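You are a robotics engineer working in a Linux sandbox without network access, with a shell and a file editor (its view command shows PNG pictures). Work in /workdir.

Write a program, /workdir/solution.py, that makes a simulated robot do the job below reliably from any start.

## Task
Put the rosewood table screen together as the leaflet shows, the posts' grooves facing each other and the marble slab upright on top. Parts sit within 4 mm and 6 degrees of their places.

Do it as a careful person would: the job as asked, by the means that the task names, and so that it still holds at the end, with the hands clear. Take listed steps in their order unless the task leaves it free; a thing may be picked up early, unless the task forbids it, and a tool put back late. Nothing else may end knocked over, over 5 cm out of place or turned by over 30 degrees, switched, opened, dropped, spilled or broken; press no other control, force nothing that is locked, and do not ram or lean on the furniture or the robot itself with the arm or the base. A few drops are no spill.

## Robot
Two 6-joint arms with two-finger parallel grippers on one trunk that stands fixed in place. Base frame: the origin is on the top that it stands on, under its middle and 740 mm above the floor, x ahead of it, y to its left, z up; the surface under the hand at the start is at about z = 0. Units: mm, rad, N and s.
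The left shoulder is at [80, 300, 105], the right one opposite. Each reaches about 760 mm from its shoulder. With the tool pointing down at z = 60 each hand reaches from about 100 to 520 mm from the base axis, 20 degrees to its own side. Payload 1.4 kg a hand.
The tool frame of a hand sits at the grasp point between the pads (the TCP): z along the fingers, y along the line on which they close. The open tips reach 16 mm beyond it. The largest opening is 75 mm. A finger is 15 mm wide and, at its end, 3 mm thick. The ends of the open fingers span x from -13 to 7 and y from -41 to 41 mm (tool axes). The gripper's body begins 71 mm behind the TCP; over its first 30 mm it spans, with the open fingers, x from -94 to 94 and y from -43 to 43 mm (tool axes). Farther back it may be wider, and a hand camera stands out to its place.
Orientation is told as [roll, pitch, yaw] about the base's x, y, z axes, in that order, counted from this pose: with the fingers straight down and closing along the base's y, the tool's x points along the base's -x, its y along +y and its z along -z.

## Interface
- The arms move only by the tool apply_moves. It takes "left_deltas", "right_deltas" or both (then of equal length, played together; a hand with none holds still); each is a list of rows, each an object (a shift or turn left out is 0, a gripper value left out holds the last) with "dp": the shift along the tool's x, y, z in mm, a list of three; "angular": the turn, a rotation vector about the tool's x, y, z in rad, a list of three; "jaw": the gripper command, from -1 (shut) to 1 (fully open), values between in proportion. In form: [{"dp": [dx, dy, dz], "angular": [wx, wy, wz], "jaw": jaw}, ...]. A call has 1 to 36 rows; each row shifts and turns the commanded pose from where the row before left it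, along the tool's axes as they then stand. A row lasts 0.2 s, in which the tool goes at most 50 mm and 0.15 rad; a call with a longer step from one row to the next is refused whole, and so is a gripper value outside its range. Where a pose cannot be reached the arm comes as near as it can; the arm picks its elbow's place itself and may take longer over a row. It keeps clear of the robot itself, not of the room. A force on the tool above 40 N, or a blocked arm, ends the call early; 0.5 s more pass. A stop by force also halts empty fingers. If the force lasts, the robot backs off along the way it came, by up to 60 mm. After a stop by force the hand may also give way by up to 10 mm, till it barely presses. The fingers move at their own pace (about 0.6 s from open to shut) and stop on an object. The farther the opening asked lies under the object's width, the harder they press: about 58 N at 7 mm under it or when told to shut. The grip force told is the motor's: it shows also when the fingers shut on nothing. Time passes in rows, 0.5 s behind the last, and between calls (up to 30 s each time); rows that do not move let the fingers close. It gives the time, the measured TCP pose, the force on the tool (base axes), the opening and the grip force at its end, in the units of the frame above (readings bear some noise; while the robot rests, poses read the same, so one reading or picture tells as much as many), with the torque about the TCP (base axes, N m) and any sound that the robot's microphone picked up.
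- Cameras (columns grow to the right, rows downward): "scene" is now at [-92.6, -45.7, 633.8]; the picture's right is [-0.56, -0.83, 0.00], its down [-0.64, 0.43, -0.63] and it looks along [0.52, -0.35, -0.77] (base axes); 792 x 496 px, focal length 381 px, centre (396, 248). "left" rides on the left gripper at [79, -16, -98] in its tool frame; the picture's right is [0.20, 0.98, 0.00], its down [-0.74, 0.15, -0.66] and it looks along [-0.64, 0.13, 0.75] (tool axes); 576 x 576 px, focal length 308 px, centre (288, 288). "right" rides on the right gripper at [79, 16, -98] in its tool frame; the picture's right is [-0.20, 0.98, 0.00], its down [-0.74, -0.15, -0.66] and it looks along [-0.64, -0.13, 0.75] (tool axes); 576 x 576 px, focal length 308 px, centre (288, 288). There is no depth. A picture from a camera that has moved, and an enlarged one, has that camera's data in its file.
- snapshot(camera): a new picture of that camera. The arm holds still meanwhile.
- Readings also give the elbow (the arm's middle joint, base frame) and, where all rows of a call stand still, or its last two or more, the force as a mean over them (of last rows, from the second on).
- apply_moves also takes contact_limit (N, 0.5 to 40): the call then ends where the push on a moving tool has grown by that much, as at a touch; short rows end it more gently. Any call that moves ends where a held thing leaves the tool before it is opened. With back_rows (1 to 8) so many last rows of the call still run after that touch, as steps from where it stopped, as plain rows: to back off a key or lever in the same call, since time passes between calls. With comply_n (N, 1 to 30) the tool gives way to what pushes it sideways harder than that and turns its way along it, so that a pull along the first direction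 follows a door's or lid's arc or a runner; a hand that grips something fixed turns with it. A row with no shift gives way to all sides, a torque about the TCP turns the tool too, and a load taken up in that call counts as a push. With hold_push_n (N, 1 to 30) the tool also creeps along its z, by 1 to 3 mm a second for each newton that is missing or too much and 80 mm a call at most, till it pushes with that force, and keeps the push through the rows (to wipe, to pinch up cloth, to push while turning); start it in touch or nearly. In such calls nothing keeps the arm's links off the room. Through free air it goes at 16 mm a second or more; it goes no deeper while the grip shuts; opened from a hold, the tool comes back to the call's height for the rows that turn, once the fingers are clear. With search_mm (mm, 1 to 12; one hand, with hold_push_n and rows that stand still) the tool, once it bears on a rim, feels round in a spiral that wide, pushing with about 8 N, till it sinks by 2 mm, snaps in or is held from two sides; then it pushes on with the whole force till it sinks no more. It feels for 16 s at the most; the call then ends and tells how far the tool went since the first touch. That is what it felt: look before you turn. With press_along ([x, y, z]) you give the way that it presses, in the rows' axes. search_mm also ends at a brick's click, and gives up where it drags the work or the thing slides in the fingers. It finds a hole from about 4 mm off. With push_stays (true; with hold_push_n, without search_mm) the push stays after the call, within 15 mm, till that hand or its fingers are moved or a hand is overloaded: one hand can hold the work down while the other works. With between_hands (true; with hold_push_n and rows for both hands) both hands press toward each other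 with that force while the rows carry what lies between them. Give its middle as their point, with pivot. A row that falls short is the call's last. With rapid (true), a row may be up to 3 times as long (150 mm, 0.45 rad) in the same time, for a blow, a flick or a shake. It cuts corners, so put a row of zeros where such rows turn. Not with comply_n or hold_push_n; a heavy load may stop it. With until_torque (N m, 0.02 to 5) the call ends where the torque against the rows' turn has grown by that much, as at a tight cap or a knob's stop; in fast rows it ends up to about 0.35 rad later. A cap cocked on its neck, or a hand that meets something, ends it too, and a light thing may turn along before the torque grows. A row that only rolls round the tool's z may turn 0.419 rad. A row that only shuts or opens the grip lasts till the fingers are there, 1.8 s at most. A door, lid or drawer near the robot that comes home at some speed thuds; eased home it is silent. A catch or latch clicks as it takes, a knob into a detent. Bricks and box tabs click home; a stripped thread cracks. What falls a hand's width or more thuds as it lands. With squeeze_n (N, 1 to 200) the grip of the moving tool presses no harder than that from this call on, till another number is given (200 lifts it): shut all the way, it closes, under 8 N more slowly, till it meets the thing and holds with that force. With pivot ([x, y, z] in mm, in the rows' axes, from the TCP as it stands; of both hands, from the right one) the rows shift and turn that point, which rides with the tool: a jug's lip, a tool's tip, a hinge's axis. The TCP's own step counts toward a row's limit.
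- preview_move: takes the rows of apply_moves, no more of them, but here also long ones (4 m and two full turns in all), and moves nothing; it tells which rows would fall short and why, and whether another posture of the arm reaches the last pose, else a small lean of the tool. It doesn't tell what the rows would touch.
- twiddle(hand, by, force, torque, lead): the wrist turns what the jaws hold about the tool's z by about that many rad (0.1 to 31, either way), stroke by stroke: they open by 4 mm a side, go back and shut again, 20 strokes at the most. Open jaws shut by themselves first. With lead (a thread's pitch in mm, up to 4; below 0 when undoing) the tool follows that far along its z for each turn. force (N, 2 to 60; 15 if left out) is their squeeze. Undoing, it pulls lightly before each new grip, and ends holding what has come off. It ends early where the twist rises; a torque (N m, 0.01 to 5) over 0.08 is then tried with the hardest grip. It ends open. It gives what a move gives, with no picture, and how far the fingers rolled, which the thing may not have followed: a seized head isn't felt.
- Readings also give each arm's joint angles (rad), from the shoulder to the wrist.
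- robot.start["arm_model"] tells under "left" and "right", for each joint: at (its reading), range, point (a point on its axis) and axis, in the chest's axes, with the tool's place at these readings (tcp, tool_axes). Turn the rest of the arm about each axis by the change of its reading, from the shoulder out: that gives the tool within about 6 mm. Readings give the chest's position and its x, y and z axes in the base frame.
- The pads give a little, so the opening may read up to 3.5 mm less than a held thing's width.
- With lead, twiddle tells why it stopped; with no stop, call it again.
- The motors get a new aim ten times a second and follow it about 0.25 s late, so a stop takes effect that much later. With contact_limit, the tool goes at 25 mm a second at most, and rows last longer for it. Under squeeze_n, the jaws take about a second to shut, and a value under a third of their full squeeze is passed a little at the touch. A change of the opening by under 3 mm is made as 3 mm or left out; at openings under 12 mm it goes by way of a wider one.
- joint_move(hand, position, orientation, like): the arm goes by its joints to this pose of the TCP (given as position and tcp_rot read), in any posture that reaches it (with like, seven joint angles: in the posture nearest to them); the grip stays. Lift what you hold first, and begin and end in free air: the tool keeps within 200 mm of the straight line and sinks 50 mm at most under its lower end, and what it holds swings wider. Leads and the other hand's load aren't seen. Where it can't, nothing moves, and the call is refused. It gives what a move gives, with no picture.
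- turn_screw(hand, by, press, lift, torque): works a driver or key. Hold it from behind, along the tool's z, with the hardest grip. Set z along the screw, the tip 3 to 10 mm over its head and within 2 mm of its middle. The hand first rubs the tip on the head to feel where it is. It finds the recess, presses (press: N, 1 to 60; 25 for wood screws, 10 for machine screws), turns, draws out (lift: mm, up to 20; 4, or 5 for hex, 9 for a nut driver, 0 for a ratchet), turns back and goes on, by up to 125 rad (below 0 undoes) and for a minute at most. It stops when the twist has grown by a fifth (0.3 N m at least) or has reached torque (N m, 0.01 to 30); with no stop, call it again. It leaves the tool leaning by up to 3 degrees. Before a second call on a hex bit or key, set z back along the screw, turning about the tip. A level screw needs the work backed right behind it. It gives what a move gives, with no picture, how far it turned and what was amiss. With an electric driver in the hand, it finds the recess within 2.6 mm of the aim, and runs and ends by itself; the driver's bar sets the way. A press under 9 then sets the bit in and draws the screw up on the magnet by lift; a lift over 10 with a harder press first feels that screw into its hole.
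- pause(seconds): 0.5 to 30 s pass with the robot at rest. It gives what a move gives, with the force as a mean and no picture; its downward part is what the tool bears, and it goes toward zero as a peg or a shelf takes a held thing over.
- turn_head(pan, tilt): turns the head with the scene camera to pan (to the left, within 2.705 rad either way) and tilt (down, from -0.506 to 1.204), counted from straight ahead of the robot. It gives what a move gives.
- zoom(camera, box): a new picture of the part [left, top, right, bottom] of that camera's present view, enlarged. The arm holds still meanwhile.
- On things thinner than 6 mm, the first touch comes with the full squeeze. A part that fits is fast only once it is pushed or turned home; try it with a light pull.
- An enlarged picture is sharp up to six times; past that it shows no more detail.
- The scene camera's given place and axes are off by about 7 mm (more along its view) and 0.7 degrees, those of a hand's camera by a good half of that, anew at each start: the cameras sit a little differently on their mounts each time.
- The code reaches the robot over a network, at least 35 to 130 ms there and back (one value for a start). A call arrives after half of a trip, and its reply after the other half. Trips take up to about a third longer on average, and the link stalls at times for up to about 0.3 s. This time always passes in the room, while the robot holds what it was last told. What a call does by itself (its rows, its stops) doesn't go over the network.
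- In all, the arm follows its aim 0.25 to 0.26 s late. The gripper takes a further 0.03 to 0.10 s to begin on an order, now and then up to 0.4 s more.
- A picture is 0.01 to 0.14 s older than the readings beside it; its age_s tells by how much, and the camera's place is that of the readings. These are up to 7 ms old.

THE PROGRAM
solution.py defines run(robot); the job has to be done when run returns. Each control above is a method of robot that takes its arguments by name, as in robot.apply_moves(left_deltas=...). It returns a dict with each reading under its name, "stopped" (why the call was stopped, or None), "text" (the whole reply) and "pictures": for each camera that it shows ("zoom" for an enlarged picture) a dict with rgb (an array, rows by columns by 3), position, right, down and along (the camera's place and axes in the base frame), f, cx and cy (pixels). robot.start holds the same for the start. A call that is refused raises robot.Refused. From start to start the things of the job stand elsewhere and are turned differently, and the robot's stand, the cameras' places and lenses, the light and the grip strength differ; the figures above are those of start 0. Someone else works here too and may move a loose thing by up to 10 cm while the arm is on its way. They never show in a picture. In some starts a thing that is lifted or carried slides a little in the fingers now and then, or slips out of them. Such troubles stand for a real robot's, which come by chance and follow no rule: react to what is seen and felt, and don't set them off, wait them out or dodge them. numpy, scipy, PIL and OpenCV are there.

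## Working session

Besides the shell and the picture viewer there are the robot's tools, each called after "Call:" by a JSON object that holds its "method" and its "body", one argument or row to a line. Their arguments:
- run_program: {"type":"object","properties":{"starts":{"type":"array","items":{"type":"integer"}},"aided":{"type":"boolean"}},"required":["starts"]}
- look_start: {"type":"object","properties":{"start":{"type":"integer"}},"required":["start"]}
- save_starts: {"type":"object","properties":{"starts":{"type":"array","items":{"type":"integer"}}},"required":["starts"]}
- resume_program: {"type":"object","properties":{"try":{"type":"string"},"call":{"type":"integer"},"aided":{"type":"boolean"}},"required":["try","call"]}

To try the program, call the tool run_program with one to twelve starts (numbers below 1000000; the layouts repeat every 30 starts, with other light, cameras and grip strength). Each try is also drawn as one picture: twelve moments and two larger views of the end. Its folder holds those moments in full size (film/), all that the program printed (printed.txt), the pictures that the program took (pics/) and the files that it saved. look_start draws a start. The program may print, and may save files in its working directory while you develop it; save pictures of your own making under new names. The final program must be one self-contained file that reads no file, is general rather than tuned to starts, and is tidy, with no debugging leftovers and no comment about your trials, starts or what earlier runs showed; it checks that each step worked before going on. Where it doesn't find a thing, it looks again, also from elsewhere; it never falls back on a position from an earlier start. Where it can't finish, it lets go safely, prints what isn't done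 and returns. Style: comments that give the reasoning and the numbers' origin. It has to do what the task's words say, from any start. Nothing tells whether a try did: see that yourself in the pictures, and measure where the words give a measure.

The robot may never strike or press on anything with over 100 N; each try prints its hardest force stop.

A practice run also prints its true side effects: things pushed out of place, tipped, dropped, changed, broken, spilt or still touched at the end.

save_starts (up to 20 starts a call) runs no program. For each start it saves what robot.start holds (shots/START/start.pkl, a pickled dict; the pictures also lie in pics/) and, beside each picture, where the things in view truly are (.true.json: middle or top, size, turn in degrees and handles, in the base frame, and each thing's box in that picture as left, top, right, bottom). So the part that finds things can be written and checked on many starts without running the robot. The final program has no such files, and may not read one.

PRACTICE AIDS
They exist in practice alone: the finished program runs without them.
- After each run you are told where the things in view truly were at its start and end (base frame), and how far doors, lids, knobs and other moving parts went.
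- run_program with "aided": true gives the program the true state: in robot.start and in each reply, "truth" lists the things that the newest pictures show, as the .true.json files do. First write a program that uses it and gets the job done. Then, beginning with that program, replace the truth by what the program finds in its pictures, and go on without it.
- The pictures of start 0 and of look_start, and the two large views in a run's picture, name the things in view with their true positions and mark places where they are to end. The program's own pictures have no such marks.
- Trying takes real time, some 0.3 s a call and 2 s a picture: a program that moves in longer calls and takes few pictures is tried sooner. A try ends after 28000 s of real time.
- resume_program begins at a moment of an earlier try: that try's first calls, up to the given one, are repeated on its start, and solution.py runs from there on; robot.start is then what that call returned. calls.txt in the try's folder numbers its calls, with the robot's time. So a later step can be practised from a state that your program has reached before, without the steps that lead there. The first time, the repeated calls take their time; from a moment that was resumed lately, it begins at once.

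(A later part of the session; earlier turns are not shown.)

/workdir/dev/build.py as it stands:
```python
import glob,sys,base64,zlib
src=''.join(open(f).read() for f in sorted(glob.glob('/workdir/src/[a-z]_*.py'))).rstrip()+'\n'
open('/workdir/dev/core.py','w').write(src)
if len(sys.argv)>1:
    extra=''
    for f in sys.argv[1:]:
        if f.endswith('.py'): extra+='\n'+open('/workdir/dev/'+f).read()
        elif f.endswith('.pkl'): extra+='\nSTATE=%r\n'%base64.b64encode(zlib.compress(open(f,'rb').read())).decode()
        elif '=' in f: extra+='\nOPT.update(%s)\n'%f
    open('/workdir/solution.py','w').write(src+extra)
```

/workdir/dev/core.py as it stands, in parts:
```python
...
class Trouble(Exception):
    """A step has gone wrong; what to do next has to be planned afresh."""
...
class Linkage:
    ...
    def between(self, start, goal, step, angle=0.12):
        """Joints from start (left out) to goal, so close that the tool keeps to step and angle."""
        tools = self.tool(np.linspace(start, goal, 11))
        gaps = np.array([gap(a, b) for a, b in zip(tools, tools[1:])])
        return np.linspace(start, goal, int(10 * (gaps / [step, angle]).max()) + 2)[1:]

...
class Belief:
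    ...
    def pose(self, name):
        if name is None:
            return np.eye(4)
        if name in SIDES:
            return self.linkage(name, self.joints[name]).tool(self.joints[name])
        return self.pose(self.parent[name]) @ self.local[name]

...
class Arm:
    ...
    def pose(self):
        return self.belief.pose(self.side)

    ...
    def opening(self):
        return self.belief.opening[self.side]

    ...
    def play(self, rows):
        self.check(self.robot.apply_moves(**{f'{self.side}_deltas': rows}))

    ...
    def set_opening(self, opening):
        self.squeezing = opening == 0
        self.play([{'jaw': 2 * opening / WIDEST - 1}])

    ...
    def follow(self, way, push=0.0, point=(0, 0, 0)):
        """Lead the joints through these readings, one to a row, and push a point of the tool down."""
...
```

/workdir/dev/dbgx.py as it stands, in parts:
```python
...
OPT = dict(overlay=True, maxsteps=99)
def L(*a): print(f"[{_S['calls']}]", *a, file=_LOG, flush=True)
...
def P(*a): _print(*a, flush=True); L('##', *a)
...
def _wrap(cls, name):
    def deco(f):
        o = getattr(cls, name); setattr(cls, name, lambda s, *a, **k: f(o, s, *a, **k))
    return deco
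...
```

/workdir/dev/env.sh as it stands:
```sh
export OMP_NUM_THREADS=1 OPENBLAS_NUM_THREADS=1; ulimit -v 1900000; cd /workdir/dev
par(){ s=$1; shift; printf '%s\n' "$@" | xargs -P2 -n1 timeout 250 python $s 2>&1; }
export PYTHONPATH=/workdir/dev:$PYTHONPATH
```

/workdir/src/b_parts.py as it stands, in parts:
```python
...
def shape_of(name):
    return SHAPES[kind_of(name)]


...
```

Call:
{"method": "resume_program", "body": {
  "try": "049_start152",
  "call": 465
}}

```text
start 152: the program ran to its end; ended at 982 s after 159 calls; force stops 0; side effects: none; picture: runs/050_start152/film.png
truly, at the start (base frame, mm): screen stand middle [247.0, -188.0, 14.0], turned -143.0 degrees; grooved post middle [194.0, -400.0, 9.0], turned 89.0 degrees; grooved post middle [252.0, -411.0, 9.0], turned 99.0 degrees; carved bracket middle [140.0, 107.0, 46.0], turned 174.0 degrees; carved bracket middle [136.0, 67.0, 46.0], turned 174.0 degrees; carved bracket middle [132.0, 28.0, 46.0], turned 174.0 degrees; carved bracket middle [128.0, -12.0, 46.0], turned 174.0 degrees; carved panel middle [182.0, 43.0, 25.0], turned -96.0 degrees; cross rail middle [347.0, -389.0, 8.0], turned -125.0 degrees; marble slab middle [228.0, 38.0, 89.0], turned -96.0 degrees; large cap block middle [363.0, 360.0, 18.0], turned -82.0 degrees; small block middle [328.0, 275.0, 11.0], turned 10.0 degrees; small block middle [338.0, 210.0, 11.0], turned -76.0 degrees; leaflet middle [511.0, -197.0, 133.0], turned -89.0 degrees; small block middle [256.0, 307.0, 11.0], turned -87.0 degrees; small block middle [256.0, 239.0, 11.0], turned -99.0 degrees
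truly, at the end (base frame, mm): screen stand middle [295.0, -164.0, 14.0], turned 180.0 degrees; grooved post middle [374.0, -163.0, 82.0], turned 180.0 degrees; grooved post middle [217.0, -164.0, 82.0], turned 0.0 degrees; carved bracket middle [373.0, -135.0, 53.0], turned 92.0 degrees; carved bracket middle [217.0, -193.0, 53.0], turned -90.0 degrees; carved bracket middle [217.0, -135.0, 53.0], turned 90.0 degrees; carved panel middle [296.0, -164.0, 47.0], turned -180.0 degrees; cross rail middle [295.0, -164.0, 74.0], turned -180.0 degrees; marble slab middle [296.0, -164.0, 164.0], turned -180.0 degrees; small block middle [256.0, 375.0, 11.0], turned -6.0 degrees; large cap block middle [363.0, 360.0, 18.0], turned -82.0 degrees; small block middle [256.0, 307.0, 11.0], turned -87.0 degrees; small block middle [188.0, 375.0, 11.0], turned -83.0 degrees; small block middle [328.0, 275.0, 11.0], turned 10.0 degrees; small block middle [188.0, 307.0, 11.0], turned 5.0 degrees; small block middle [256.0, 239.0, 11.0], turned -99.0 degrees
c624 The screen is put together.
plr rlr sbr
end calls 624 pics 46 real 602s sim 982s
```

```bash
cd /workdir/dev; . ./env.sh; cat > xdrop.py <<'E'

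# --- experiment: let the panel go in mid-swing, to practise the recovery
_D = dict(armed=False, n=0)
@_wrap(Job, 'put')
def _(o, s, move, spot):
    _D['armed'] = move.name == OPT.get('what', 'panel') and spot.parent == 'stand' and _D['n'] < len(OPT['drops'])
    return o(s, move, spot)
@_wrap(Arm, 'swing')
def _(o, s, corners):
    if not _D['armed']: return o(s, corners)
    _D['armed'] = False; way = []; at = s.goal
    for c in corners: way += list(s.nominal.between(at, c, 30)); at = c
    k = max(3, int(OPT['drops'][_D['n']] * len(way))); _D['n'] += 1; play = s.play
    def drop(rows):
        rows[max(len(rows) - 2, 0)]['jaw'] = 2 * (s.opening() + 5) / 75 - 1; play(rows)
    s.lead = np.zeros(6); s.play = drop; s.follow(way[max(k - 30, 0):k]); del s.play
    s.robot.pause(seconds=1); s.set_opening(0.0); P('DROP at', s.pose()[:3, 3])
    raise Trouble('dropped')
@_wrap(Job, 'step')
def _(o, s):
    if _S['truth']: P('truth', [(t.get('middle'), t.get('turn')) for t in _S['truth'] if OPT.get('what', 'panel') in str(t.get('name', t))][:1], end='') if 0 else L('truth', [t for t in _S['truth'] if OPT.get('what', 'panel') in str(t)][:1])
    n = OPT.get('what', 'panel')
    if s.belief.parent.get(n, 0) is None: T = s.belief.pose(n); P('believed', (T @ [*shape_of(n).centre, 1])[:3], 'up', T[2, :3] * 57.3)
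    if s.belief.parent.get(n) == 'stand' and not OPT.get('finish'): raise SystemError('seated')
    return o(s)
E
cat dbg.py xdrop.py > dbgx.py; python build.py dbgx.py maxtroubles=7 "drops=[0.6,0.3]" ../runs/049_start152/state_465.pkl
```

```text
(no output)
```

Call:
{"method": "resume_program", "body": {
  "try": "049_start152",
  "call": 465,
  "aided": true
}}

```text
start 152: the program ran to its end; ended at 1642 s after 782 calls; force stops 0; side effects: none; picture: runs/051_start152/film.png
truly, at the start (base frame, mm): screen stand middle [247.0, -188.0, 14.0], turned -143.0 degrees; grooved post middle [194.0, -400.0, 9.0], turned 89.0 degrees; grooved post middle [252.0, -411.0, 9.0], turned 99.0 degrees; carved bracket middle [140.0, 107.0, 46.0], turned 174.0 degrees; carved bracket middle [136.0, 67.0, 46.0], turned 174.0 degrees; carved bracket middle [132.0, 28.0, 46.0], turned 174.0 degrees; carved bracket middle [128.0, -12.0, 46.0], turned 174.0 degrees; carved panel middle [182.0, 43.0, 25.0], turned -96.0 degrees; cross rail middle [347.0, -389.0, 8.0], turned -125.0 degrees; marble slab middle [228.0, 38.0, 89.0], turned -96.0 degrees; large cap block middle [363.0, 360.0, 18.0], turned -82.0 degrees; small block middle [328.0, 275.0, 11.0], turned 10.0 degrees; small block middle [338.0, 210.0, 11.0], turned -76.0 degrees; leaflet middle [511.0, -197.0, 133.0], turned -89.0 degrees; small block middle [256.0, 307.0, 11.0], turned -87.0 degrees; small block middle [256.0, 239.0, 11.0], turned -99.0 degrees
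truly, at the end (base frame, mm): screen stand middle [298.0, -245.0, 14.0], turned -166.0 degrees; grooved post middle [373.0, -226.0, 82.0], turned -166.0 degrees; grooved post middle [222.0, -264.0, 82.0], turned 15.0 degrees; carved bracket middle [380.0, -253.0, 53.0], turned -75.0 degrees; carved bracket middle [366.0, -197.0, 53.0], turned 105.0 degrees; carved bracket middle [229.0, -292.0, 53.0], turned -75.0 degrees; carved bracket middle [215.0, -236.0, 53.0], turned 105.0 degrees; carved panel middle [312.0, -74.0, 4.0], turned -120.0 degrees; cross rail middle [347.0, -389.0, 8.0], turned -125.0 degrees; marble slab middle [229.0, 38.0, 89.0], turned -96.0 degrees; small block middle [256.0, 375.0, 11.0], turned -6.0 degrees; column plinth middle [278.0, 500.0, 69.0], turned -90.0 degrees; large cap block middle [363.0, 360.0, 18.0], turned -82.0 degrees; small block middle [256.0, 307.0, 11.0], turned -87.0 degrees; small block middle [188.0, 375.0, 11.0], turned -83.0 degrees; small block middle [188.0, 307.0, 11.0], turned 5.0 degrees
DROP at [208.7 -60.1 242.4]
c484 Trouble: dropped.
believed [ 147.5 -218.2    3.9] up [ 0.1 57.3 -0.1]
c498 Trouble: no way is found to go on.
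believed [ 147.9 -218.1    3.9] up [-0.1 57.3  0.2]
c511 Trouble: no way is found to go on.
believed [ 148.1 -218.2    3.9] up [-0.1 57.3  0.3]
c524 Trouble: no way is found to go on.
believed [ 148.2 -218.1    3.9] up [-0.1 57.3  0.3]
c537 Trouble: no way is found to go on.
believed [ 148.4 -218.1    3.9] up [-0.1 57.3  0.2]
c550 Trouble: no way is found to go on.
believed [ 148.4 -218.     4.5] up [-0.5 57.3  0.3]
believed [ 148.5 -218.     4.5] up [-0.5 57.3  0.3]
believed [ 148.5 -218.     4.5] up [-0.5 57.3  0.3]
believed [ 161.1 -129.5    4. ] up [ 0.  57.3 -0. ]
believed [309.9 -70.    3.9] up [-0.1 57.3 -0. ]
believed [309.8 -69.9   4. ] up [-0.  57.3 -0. ]
believed [311.5 -69.5   3.9] up [-0.1 57.3 -0. ]
believed [310.7 -70.1   3.9] up [-0.1 57.3 -0. ]
c751 Trouble: the right arm was stopped in row 10 (right hand): the held thing left the tool; the commanded pose is now the measured one.
believed [310.3 -71.5   4.1] up [ 0.2 57.3  0.5]
believed [312.  -68.7   4. ] up [-0.  57.3 -0. ]
believed [312.1 -68.6   4. ] up [-0.1 57.3 -0. ]
believed [310.2 -70.1   4. ] up [-0.  57.3 -0. ]
believed [311.4 -68.    4. ] up [-0.  57.3 -0. ]
believed [311.3 -70.    4. ] up [ 0.  57.3 -0. ]
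believed [309.7 -68.8   4. ] up [-0.  57.3 -0. ]
believed [310.3 -69.3   4. ] up [-0.  57.3 -0. ]
believed [310.4 -67.9   4. ] up [-0.  57.3 -0. ]
believed [310.6 -67.2   4. ] up [-0.  57.3 -0. ]
believed [312.5 -68.5   4. ] up [-0.  57.3 -0. ]
believed [310.5 -69.9   4. ] up [-0.  57.3 -0. ]
believed [310.  -68.4   4. ] up [-0.  57.3 -0. ]
believed [310.1 -70.8   4. ] up [-0.  57.3 -0. ]
believed [310.7 -70.    4. ] up [-0.  57.3 -0. ]
believed [309.6 -69.7   4. ] up [-0.  57.3 -0. ]
believed [310.  -69.8   4. ] up [-0.  57.3 -0. ]
c1247 Not done: panel, rail, slab.
plr None None None None None sdr> sdl> plr> plr> plr> plr> plr> plr> plr> plr> plr> plr> plr> plr> plr> plr> plr> plr> plr> plr> plr> plr> plr> plr> plr>
end calls 1247 pics 262 real 659s sim 1640s
```

```bash
cd /workdir/dev; . ./env.sh; grep -E "plan\(|truth" ../runs/051_start152/log.txt | cut -c1-200 | sed -n 12,36p; ./lg 51_start152 640 700 "credit" | head -70
```

```text
[563] truth [{'name': 'carved panel', 'centre': [147.0, -220.0, 4.0], 'size': [147.0, 8.0, 38.0], 'yaw': 70.0, 'tilt': 90, 'foot_top_z': [0.0, 8.0]}]
[563] ## c563 139s plan(8s) stand:r -> ([297.0, -177.0], -174) tilt 44 drop 0
[579] truth [{'name': 'carved panel', 'centre': [147.0, -220.0, 4.0], 'size': [147.0, 8.0, 38.0], 'yaw': 70.0, 'tilt': 90, 'foot_top_z': [0.0, 8.0]}]
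[579] ## c579 162s plan(6s) stand:l -> ([300.0, -240.0], -165) tilt 52 drop 0
[597] truth [{'name': 'carved panel', 'centre': [147.0, -220.0, 4.0], 'size': [147.0, 8.0, 38.0], 'yaw': 70.0, 'tilt': 90, 'foot_top_z': [0.0, 8.0]}]
[597] ## c597 183s plan(1s) panel:r -> ([160.0, -111.0], 0) tilt 0 drop 0
[629] truth [{'name': 'carved panel', 'centre': [160.0, -134.0, 4.0], 'size': [147.0, 8.0, 38.0], 'yaw': 179.0, 'tilt': 90, 'foot_top_z': [0.0, 8.0]}]
[629] ## c629 210s plan(1s) panel:r -> ([293.0, -60.0], 60) tilt 0 drop 0
[658] truth [{'name': 'carved panel', 'centre': [309.0, -75.0, 4.0], 'size': [147.0, 8.0, 38.0], 'yaw': -120.0, 'tilt': 90, 'foot_top_z': [0.0, 8.0]}]
[658] ## c658 234s plan(1s) panel:r -> ([293.0, -60.0], 60) tilt 0 drop 0
[685] truth [{'name': 'carved panel', 'centre': [310.0, -76.0, 4.0], 'size': [147.0, 8.0, 38.0], 'yaw': -121.0, 'tilt': 90, 'foot_top_z': [0.0, 8.0]}]
[685] ## c685 254s plan(1s) panel:r -> ([293.0, -60.0], 60) tilt 0 drop 0
[712] truth [{'name': 'carved panel', 'centre': [311.0, -75.0, 4.0], 'size': [147.0, 8.0, 38.0], 'yaw': -121.0, 'tilt': 90, 'foot_top_z': [0.0, 8.0]}]
[712] ## c712 273s plan(1s) panel:r -> ([293.0, -60.0], 60) tilt 0 drop 0
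[741] truth [{'name': 'carved panel', 'centre': [310.0, -76.0, 4.0], 'size': [147.0, 8.0, 38.0], 'yaw': -120.0, 'tilt': 90, 'foot_top_z': [0.0, 8.0]}]
[741] ## c741 295s plan(1s) panel:r -> ([293.0, -60.0], 60) tilt 0 drop 0
[768] truth [{'name': 'carved panel', 'centre': [310.0, -77.0, 4.0], 'size': [147.0, 8.0, 38.0], 'yaw': -120.0, 'tilt': 90, 'foot_top_z': [0.0, 8.0]}]
[768] ## c768 313s plan(1s) panel:r -> ([293.0, -60.0], 60) tilt 35 drop 0
[796] truth [{'name': 'carved panel', 'centre': [312.0, -73.0, 4.0], 'size': [147.0, 8.0, 38.0], 'yaw': -121.0, 'tilt': 90, 'foot_top_z': [0.0, 8.0]}]
[796] ## c796 336s plan(1s) panel:r -> ([293.0, -60.0], 60) tilt 35 drop 0
[824] truth [{'name': 'carved panel', 'centre': [312.0, -74.0, 4.0], 'size': [147.0, 8.0, 38.0], 'yaw': -121.0, 'tilt': 90, 'foot_top_z': [0.0, 8.0]}]
[824] ## c824 356s plan(1s) panel:r -> ([293.0, -60.0], 60) tilt 35 drop 0
[851] truth [{'name': 'carved panel', 'centre': [310.0, -75.0, 4.0], 'size': [147.0, 8.0, 38.0], 'yaw': -120.0, 'tilt': 90, 'foot_top_z': [0.0, 8.0]}]
[851] ## c851 374s plan(1s) panel:r -> ([293.0, -60.0], 60) tilt 35 drop 0
[878] truth [{'name': 'carved panel', 'centre': [312.0, -74.0, 4.0], 'size': [147.0, 8.0, 38.0], 'yaw': -121.0, 'tilt': 90, 'foot_top_z': [0.0, 8.0]}]
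[640] line to [157.9 -129.2 46.5] miss [1.6 0. 0.3] F [-0.1 -0.5 -2.1] w 36.8
[641] line to [157.9 -129.2 54.5] miss [0.3 -0.1 0.1] F [0.4 0. -1.7] w 36.8
[642] fit 59 c642 r panel True 0.61/0.61/0.62 sh0.87 f 447 [0.6 -0. 0.1 -0.1 0.1 0.2]
[646] fit 60 c646 r panel True 0.62/0.62/0.62 sh0.87 f 447 [0.1 -0.1 0. -0. 0. 0. ]
[647] line to [307.9 -73.5 49.6] miss [0.2 -0.1 1.9] F [-0.2 -0.2 -0.4] w 36.8
[648] fit 61 c648 r panel True 0.61/0.62/0.62 sh0.87 f 447 [0. -0.1 0. -0. 0. 0. ]
[649] line to [307.9 -73.5 28.8] miss [0.1 0.2 0.3] F [-0.2 -1. 1. ] w 36.8
[649] settled [0.1 0.3 0.3] rot [0. -0.2 0.3] F [-0.2 -1. 1. ]
[650] fit 62 c650 s panel True 0.58/0.58/0.58 sh0.42 f 1720 [-0.9 -0.1 0.2 0. -0. -0.1]
[651] fit 63 c651 r panel True 0.61/0.61/0.62 sh0.87 f 447 [0. -0.1 0. -0. 0. 0. ]
[652] line to [307.9 -73.5 28.8] miss [-0.2 -0.2 0.6] F [-1.6 -1.3 0.4] w 36.8
[652] settled [-0.3 -0.2 0.6] rot [-0.2 0.1 0.2] F [-1.6 -1.3 0.4]
[653] line to [307.9 -73.5 18.3] miss [0.3 -1. -1.6] F [1.5 0.8 4.1] w 36.8
[654] line to [307.6 -72.5 19.9] miss [-0.4 0.2 -0.3] F [0.5 -0.6 0.7] w 36.8
[655] jaw 48.4 -> 48.8
[656] line to [307.6 -72.5 39.9] miss [0.1 0.9 -0.2] F [-0.7 -0.1 -2. ] w 48.8
[657] line to [307.6 -72.5 51.9] miss [0.2 1.5 1.1] F [0. -0.1 -0.8] w 48.8
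[658] fit 64 c658 r panel True 0.66/0.66/0.68 sh1.00 f 481 [-0.4 -0.9 -0.1 0.1 0.3 -0.2]
[658] truth [{'name': 'carved panel', 'centre': [309.0, -75.0, 4.0], 'size': [147.0, 8.0, 38.0], 'yaw': -120.0, 'tilt': 90, 'foot_top_z': [0.0, 8.0]}]
[658] ## believed [309.9 -70. 3.9] up [-0.1 57.3 -0. ]
[658] ## c658 234s plan(1s) panel:r -> ([293.0, -60.0], 60) tilt 0 drop 0
[659] jaw 48.4 -> 48.8
[662] fit 65 c662 r panel True 0.66/0.66/0.68 sh1.00 f 506 [0.2 -0.2 0.4 0. -0. 0. ]
[663] line to [308.5 -73. 42.2] miss [1. -0.1 0.8] F [-2.7 -1. 0.7] w 48.8
[664] fit 66 c664 r panel True 0.66/0.67/0.68 sh1.00 f 485 [-0.1 -0.3 0.1 0. -0. -0. ]
[665] line to [308.6 -73.1 32.2] miss [0.5 -0.2 1. ] F [-0.7 -0.4 1. ] w 48.8
[665] settled [0.5 -0.2 1. ] rot [0.1 0. 0.1] F [-0.7 -0.4 1. ]
[666] line to [308.6 -73.1 20.2] miss [0.6 -0.2 -0.1] F [0.1 0.4 0.7] w 48.8
[667] jaw 0.0 -> 36.8
[668] line to [307.8 -73.1 45. ] miss [-0.4 0.3 0.7] F [-0.4 0.4 -1.6] w 36.8
[669] line to [307.8 -73.1 53. ] miss [-1.2 0.5 -0.1] F [-1. 0.1 -2. ] w 36.8
[670] fit 67 c670 r panel True 0.61/0.61/0.61 sh0.87 f 444 [0.5 -0.3 0.1 -0.1 0.1 0.1]
[673] fit 68 c673 r panel True 0.61/0.61/0.61 sh0.87 f 445 [0.1 -0.2 0. -0. 0. 0. ]
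[674] line to [307.7 -73.8 48.3] miss [0.2 0.8 0.1] F [0. 0.4 0.1] w 36.8
[675] fit 69 c675 r panel True 0.61/0.61/0.61 sh0.87 f 445 [0. -0.1 0. -0. 0. 0. ]
[676] line to [307.7 -73.8 27.6] miss [0. 1.2 -0.5] F [0.6 0.6 -0.3] w 36.8
[676] settled [0. 1.2 -0.5] rot [0.1 -0.3 -0.4] F [0.6 0.6 -0.3]
[677] fit 70 c677 s panel True 0.60/0.61/0.61 sh0.40 f 1720 [-0. -0.3 -0.7 0.1 0. -0. ]
[678] fit 71 c678 r panel True 0.61/0.61/0.61 sh0.87 f 445 [0. -0. 0. -0. 0. 0.]
[679] line to [307.7 -73.9 27.7] miss [-0.1 0.1 1.9] F [1.1 0.5 0.9] w 36.8
[679] settled [-0.2 0. 1.9] rot [-0. 0.1 -0.4] F [1.1 0.5 0.9]
[680] line to [307.7 -73.9 17.2] miss [-0.2 -0.2 -1.7] F [0.2 1.1 3.4] w 36.8
[681] line to [307.9 -73.6 18.9] miss [-0.1 0.2 -0.4] F [-3.4 -1.9 0.1] w 36.8
[682] jaw 48.4 -> 48.8
[683] line to [307.9 -73.6 38.9] miss [-0.4 1.1 -0.4] F [-0.1 0. -1.3] w 48.8
[684] line to [307.9 -73.6 50.9] miss [-0.6 0.8 0.7] F [1. 0.4 -1.5] w 48.8
[685] fit 72 c685 r panel True 0.67/0.67/0.68 sh1.00 f 483 [-0.1 -0.5 -0.2 0. -0.1 -0.1]
[685] truth [{'name': 'carved panel', 'centre': [310.0, -76.0, 4.0], 'size': [147.0, 8.0, 38.0], 'yaw': -121.0, 'tilt': 90, 'foot_top_z': [0.0, 8.0]}]
[685] ## believed [309.8 -69.9 4. ] up [-0. 57.3 -0. ]
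[685] ## c685 254s plan(1s) panel:r -> ([293.0, -60.0], 60) tilt 0 drop 0
[686] jaw 48.4 -> 48.8
[689] fit 73 c689 r panel True 0.66/0.66/0.68 sh1.00 f 510 [0.3 -0.2 -0. 0. 0. 0. ]
[690] line to [308.1 -72.7 42.2] miss [0.3 -0.4 -0.4] F [-0.2 -0.8 0.9] w 48.8
[691] fit 74 c691 r panel True 0.65/0.68/0.68 sh1.00 f 487 [-0.3 -0.4 0.1 0. 0. -0. ]
[692] line to [308.1 -72.9 32.2] miss [0.3 0.1 1.1] F [-0.2 -1.4 -0.5] w 48.8
[692] settled [0.3 0.1 1.1] rot [-0.1 0. -0.4] F [-0.2 -1.4 -0.5]
[693] line to [308.1 -72.9 20.2] miss [0.7 0.1 -0.4] F [0.1 0.2 0.3] w 48.8
[694] jaw 0.0 -> 36.8
[695] line to [307.7 -73.8 45.2] miss [0.6 1.9 1.1] F [0.5 0.1 -1.6] w 36.8
[696] line to [307.7 -73.8 53.2] miss [-0.3 1.7 -0.1] F [-1.8 -1.9 -2.1] w 36.8
[697] fit 75 c697 r panel True 0.61/0.61/0.61 sh0.87 f 443 [0.1 -0.2 0. 0. 0.3 0.1]
[700] fit 76 c700 r panel True 0.61/0.62/0.62 sh0.87 f 445 [0. -0.1 0. 0. 0. 0. ]
```

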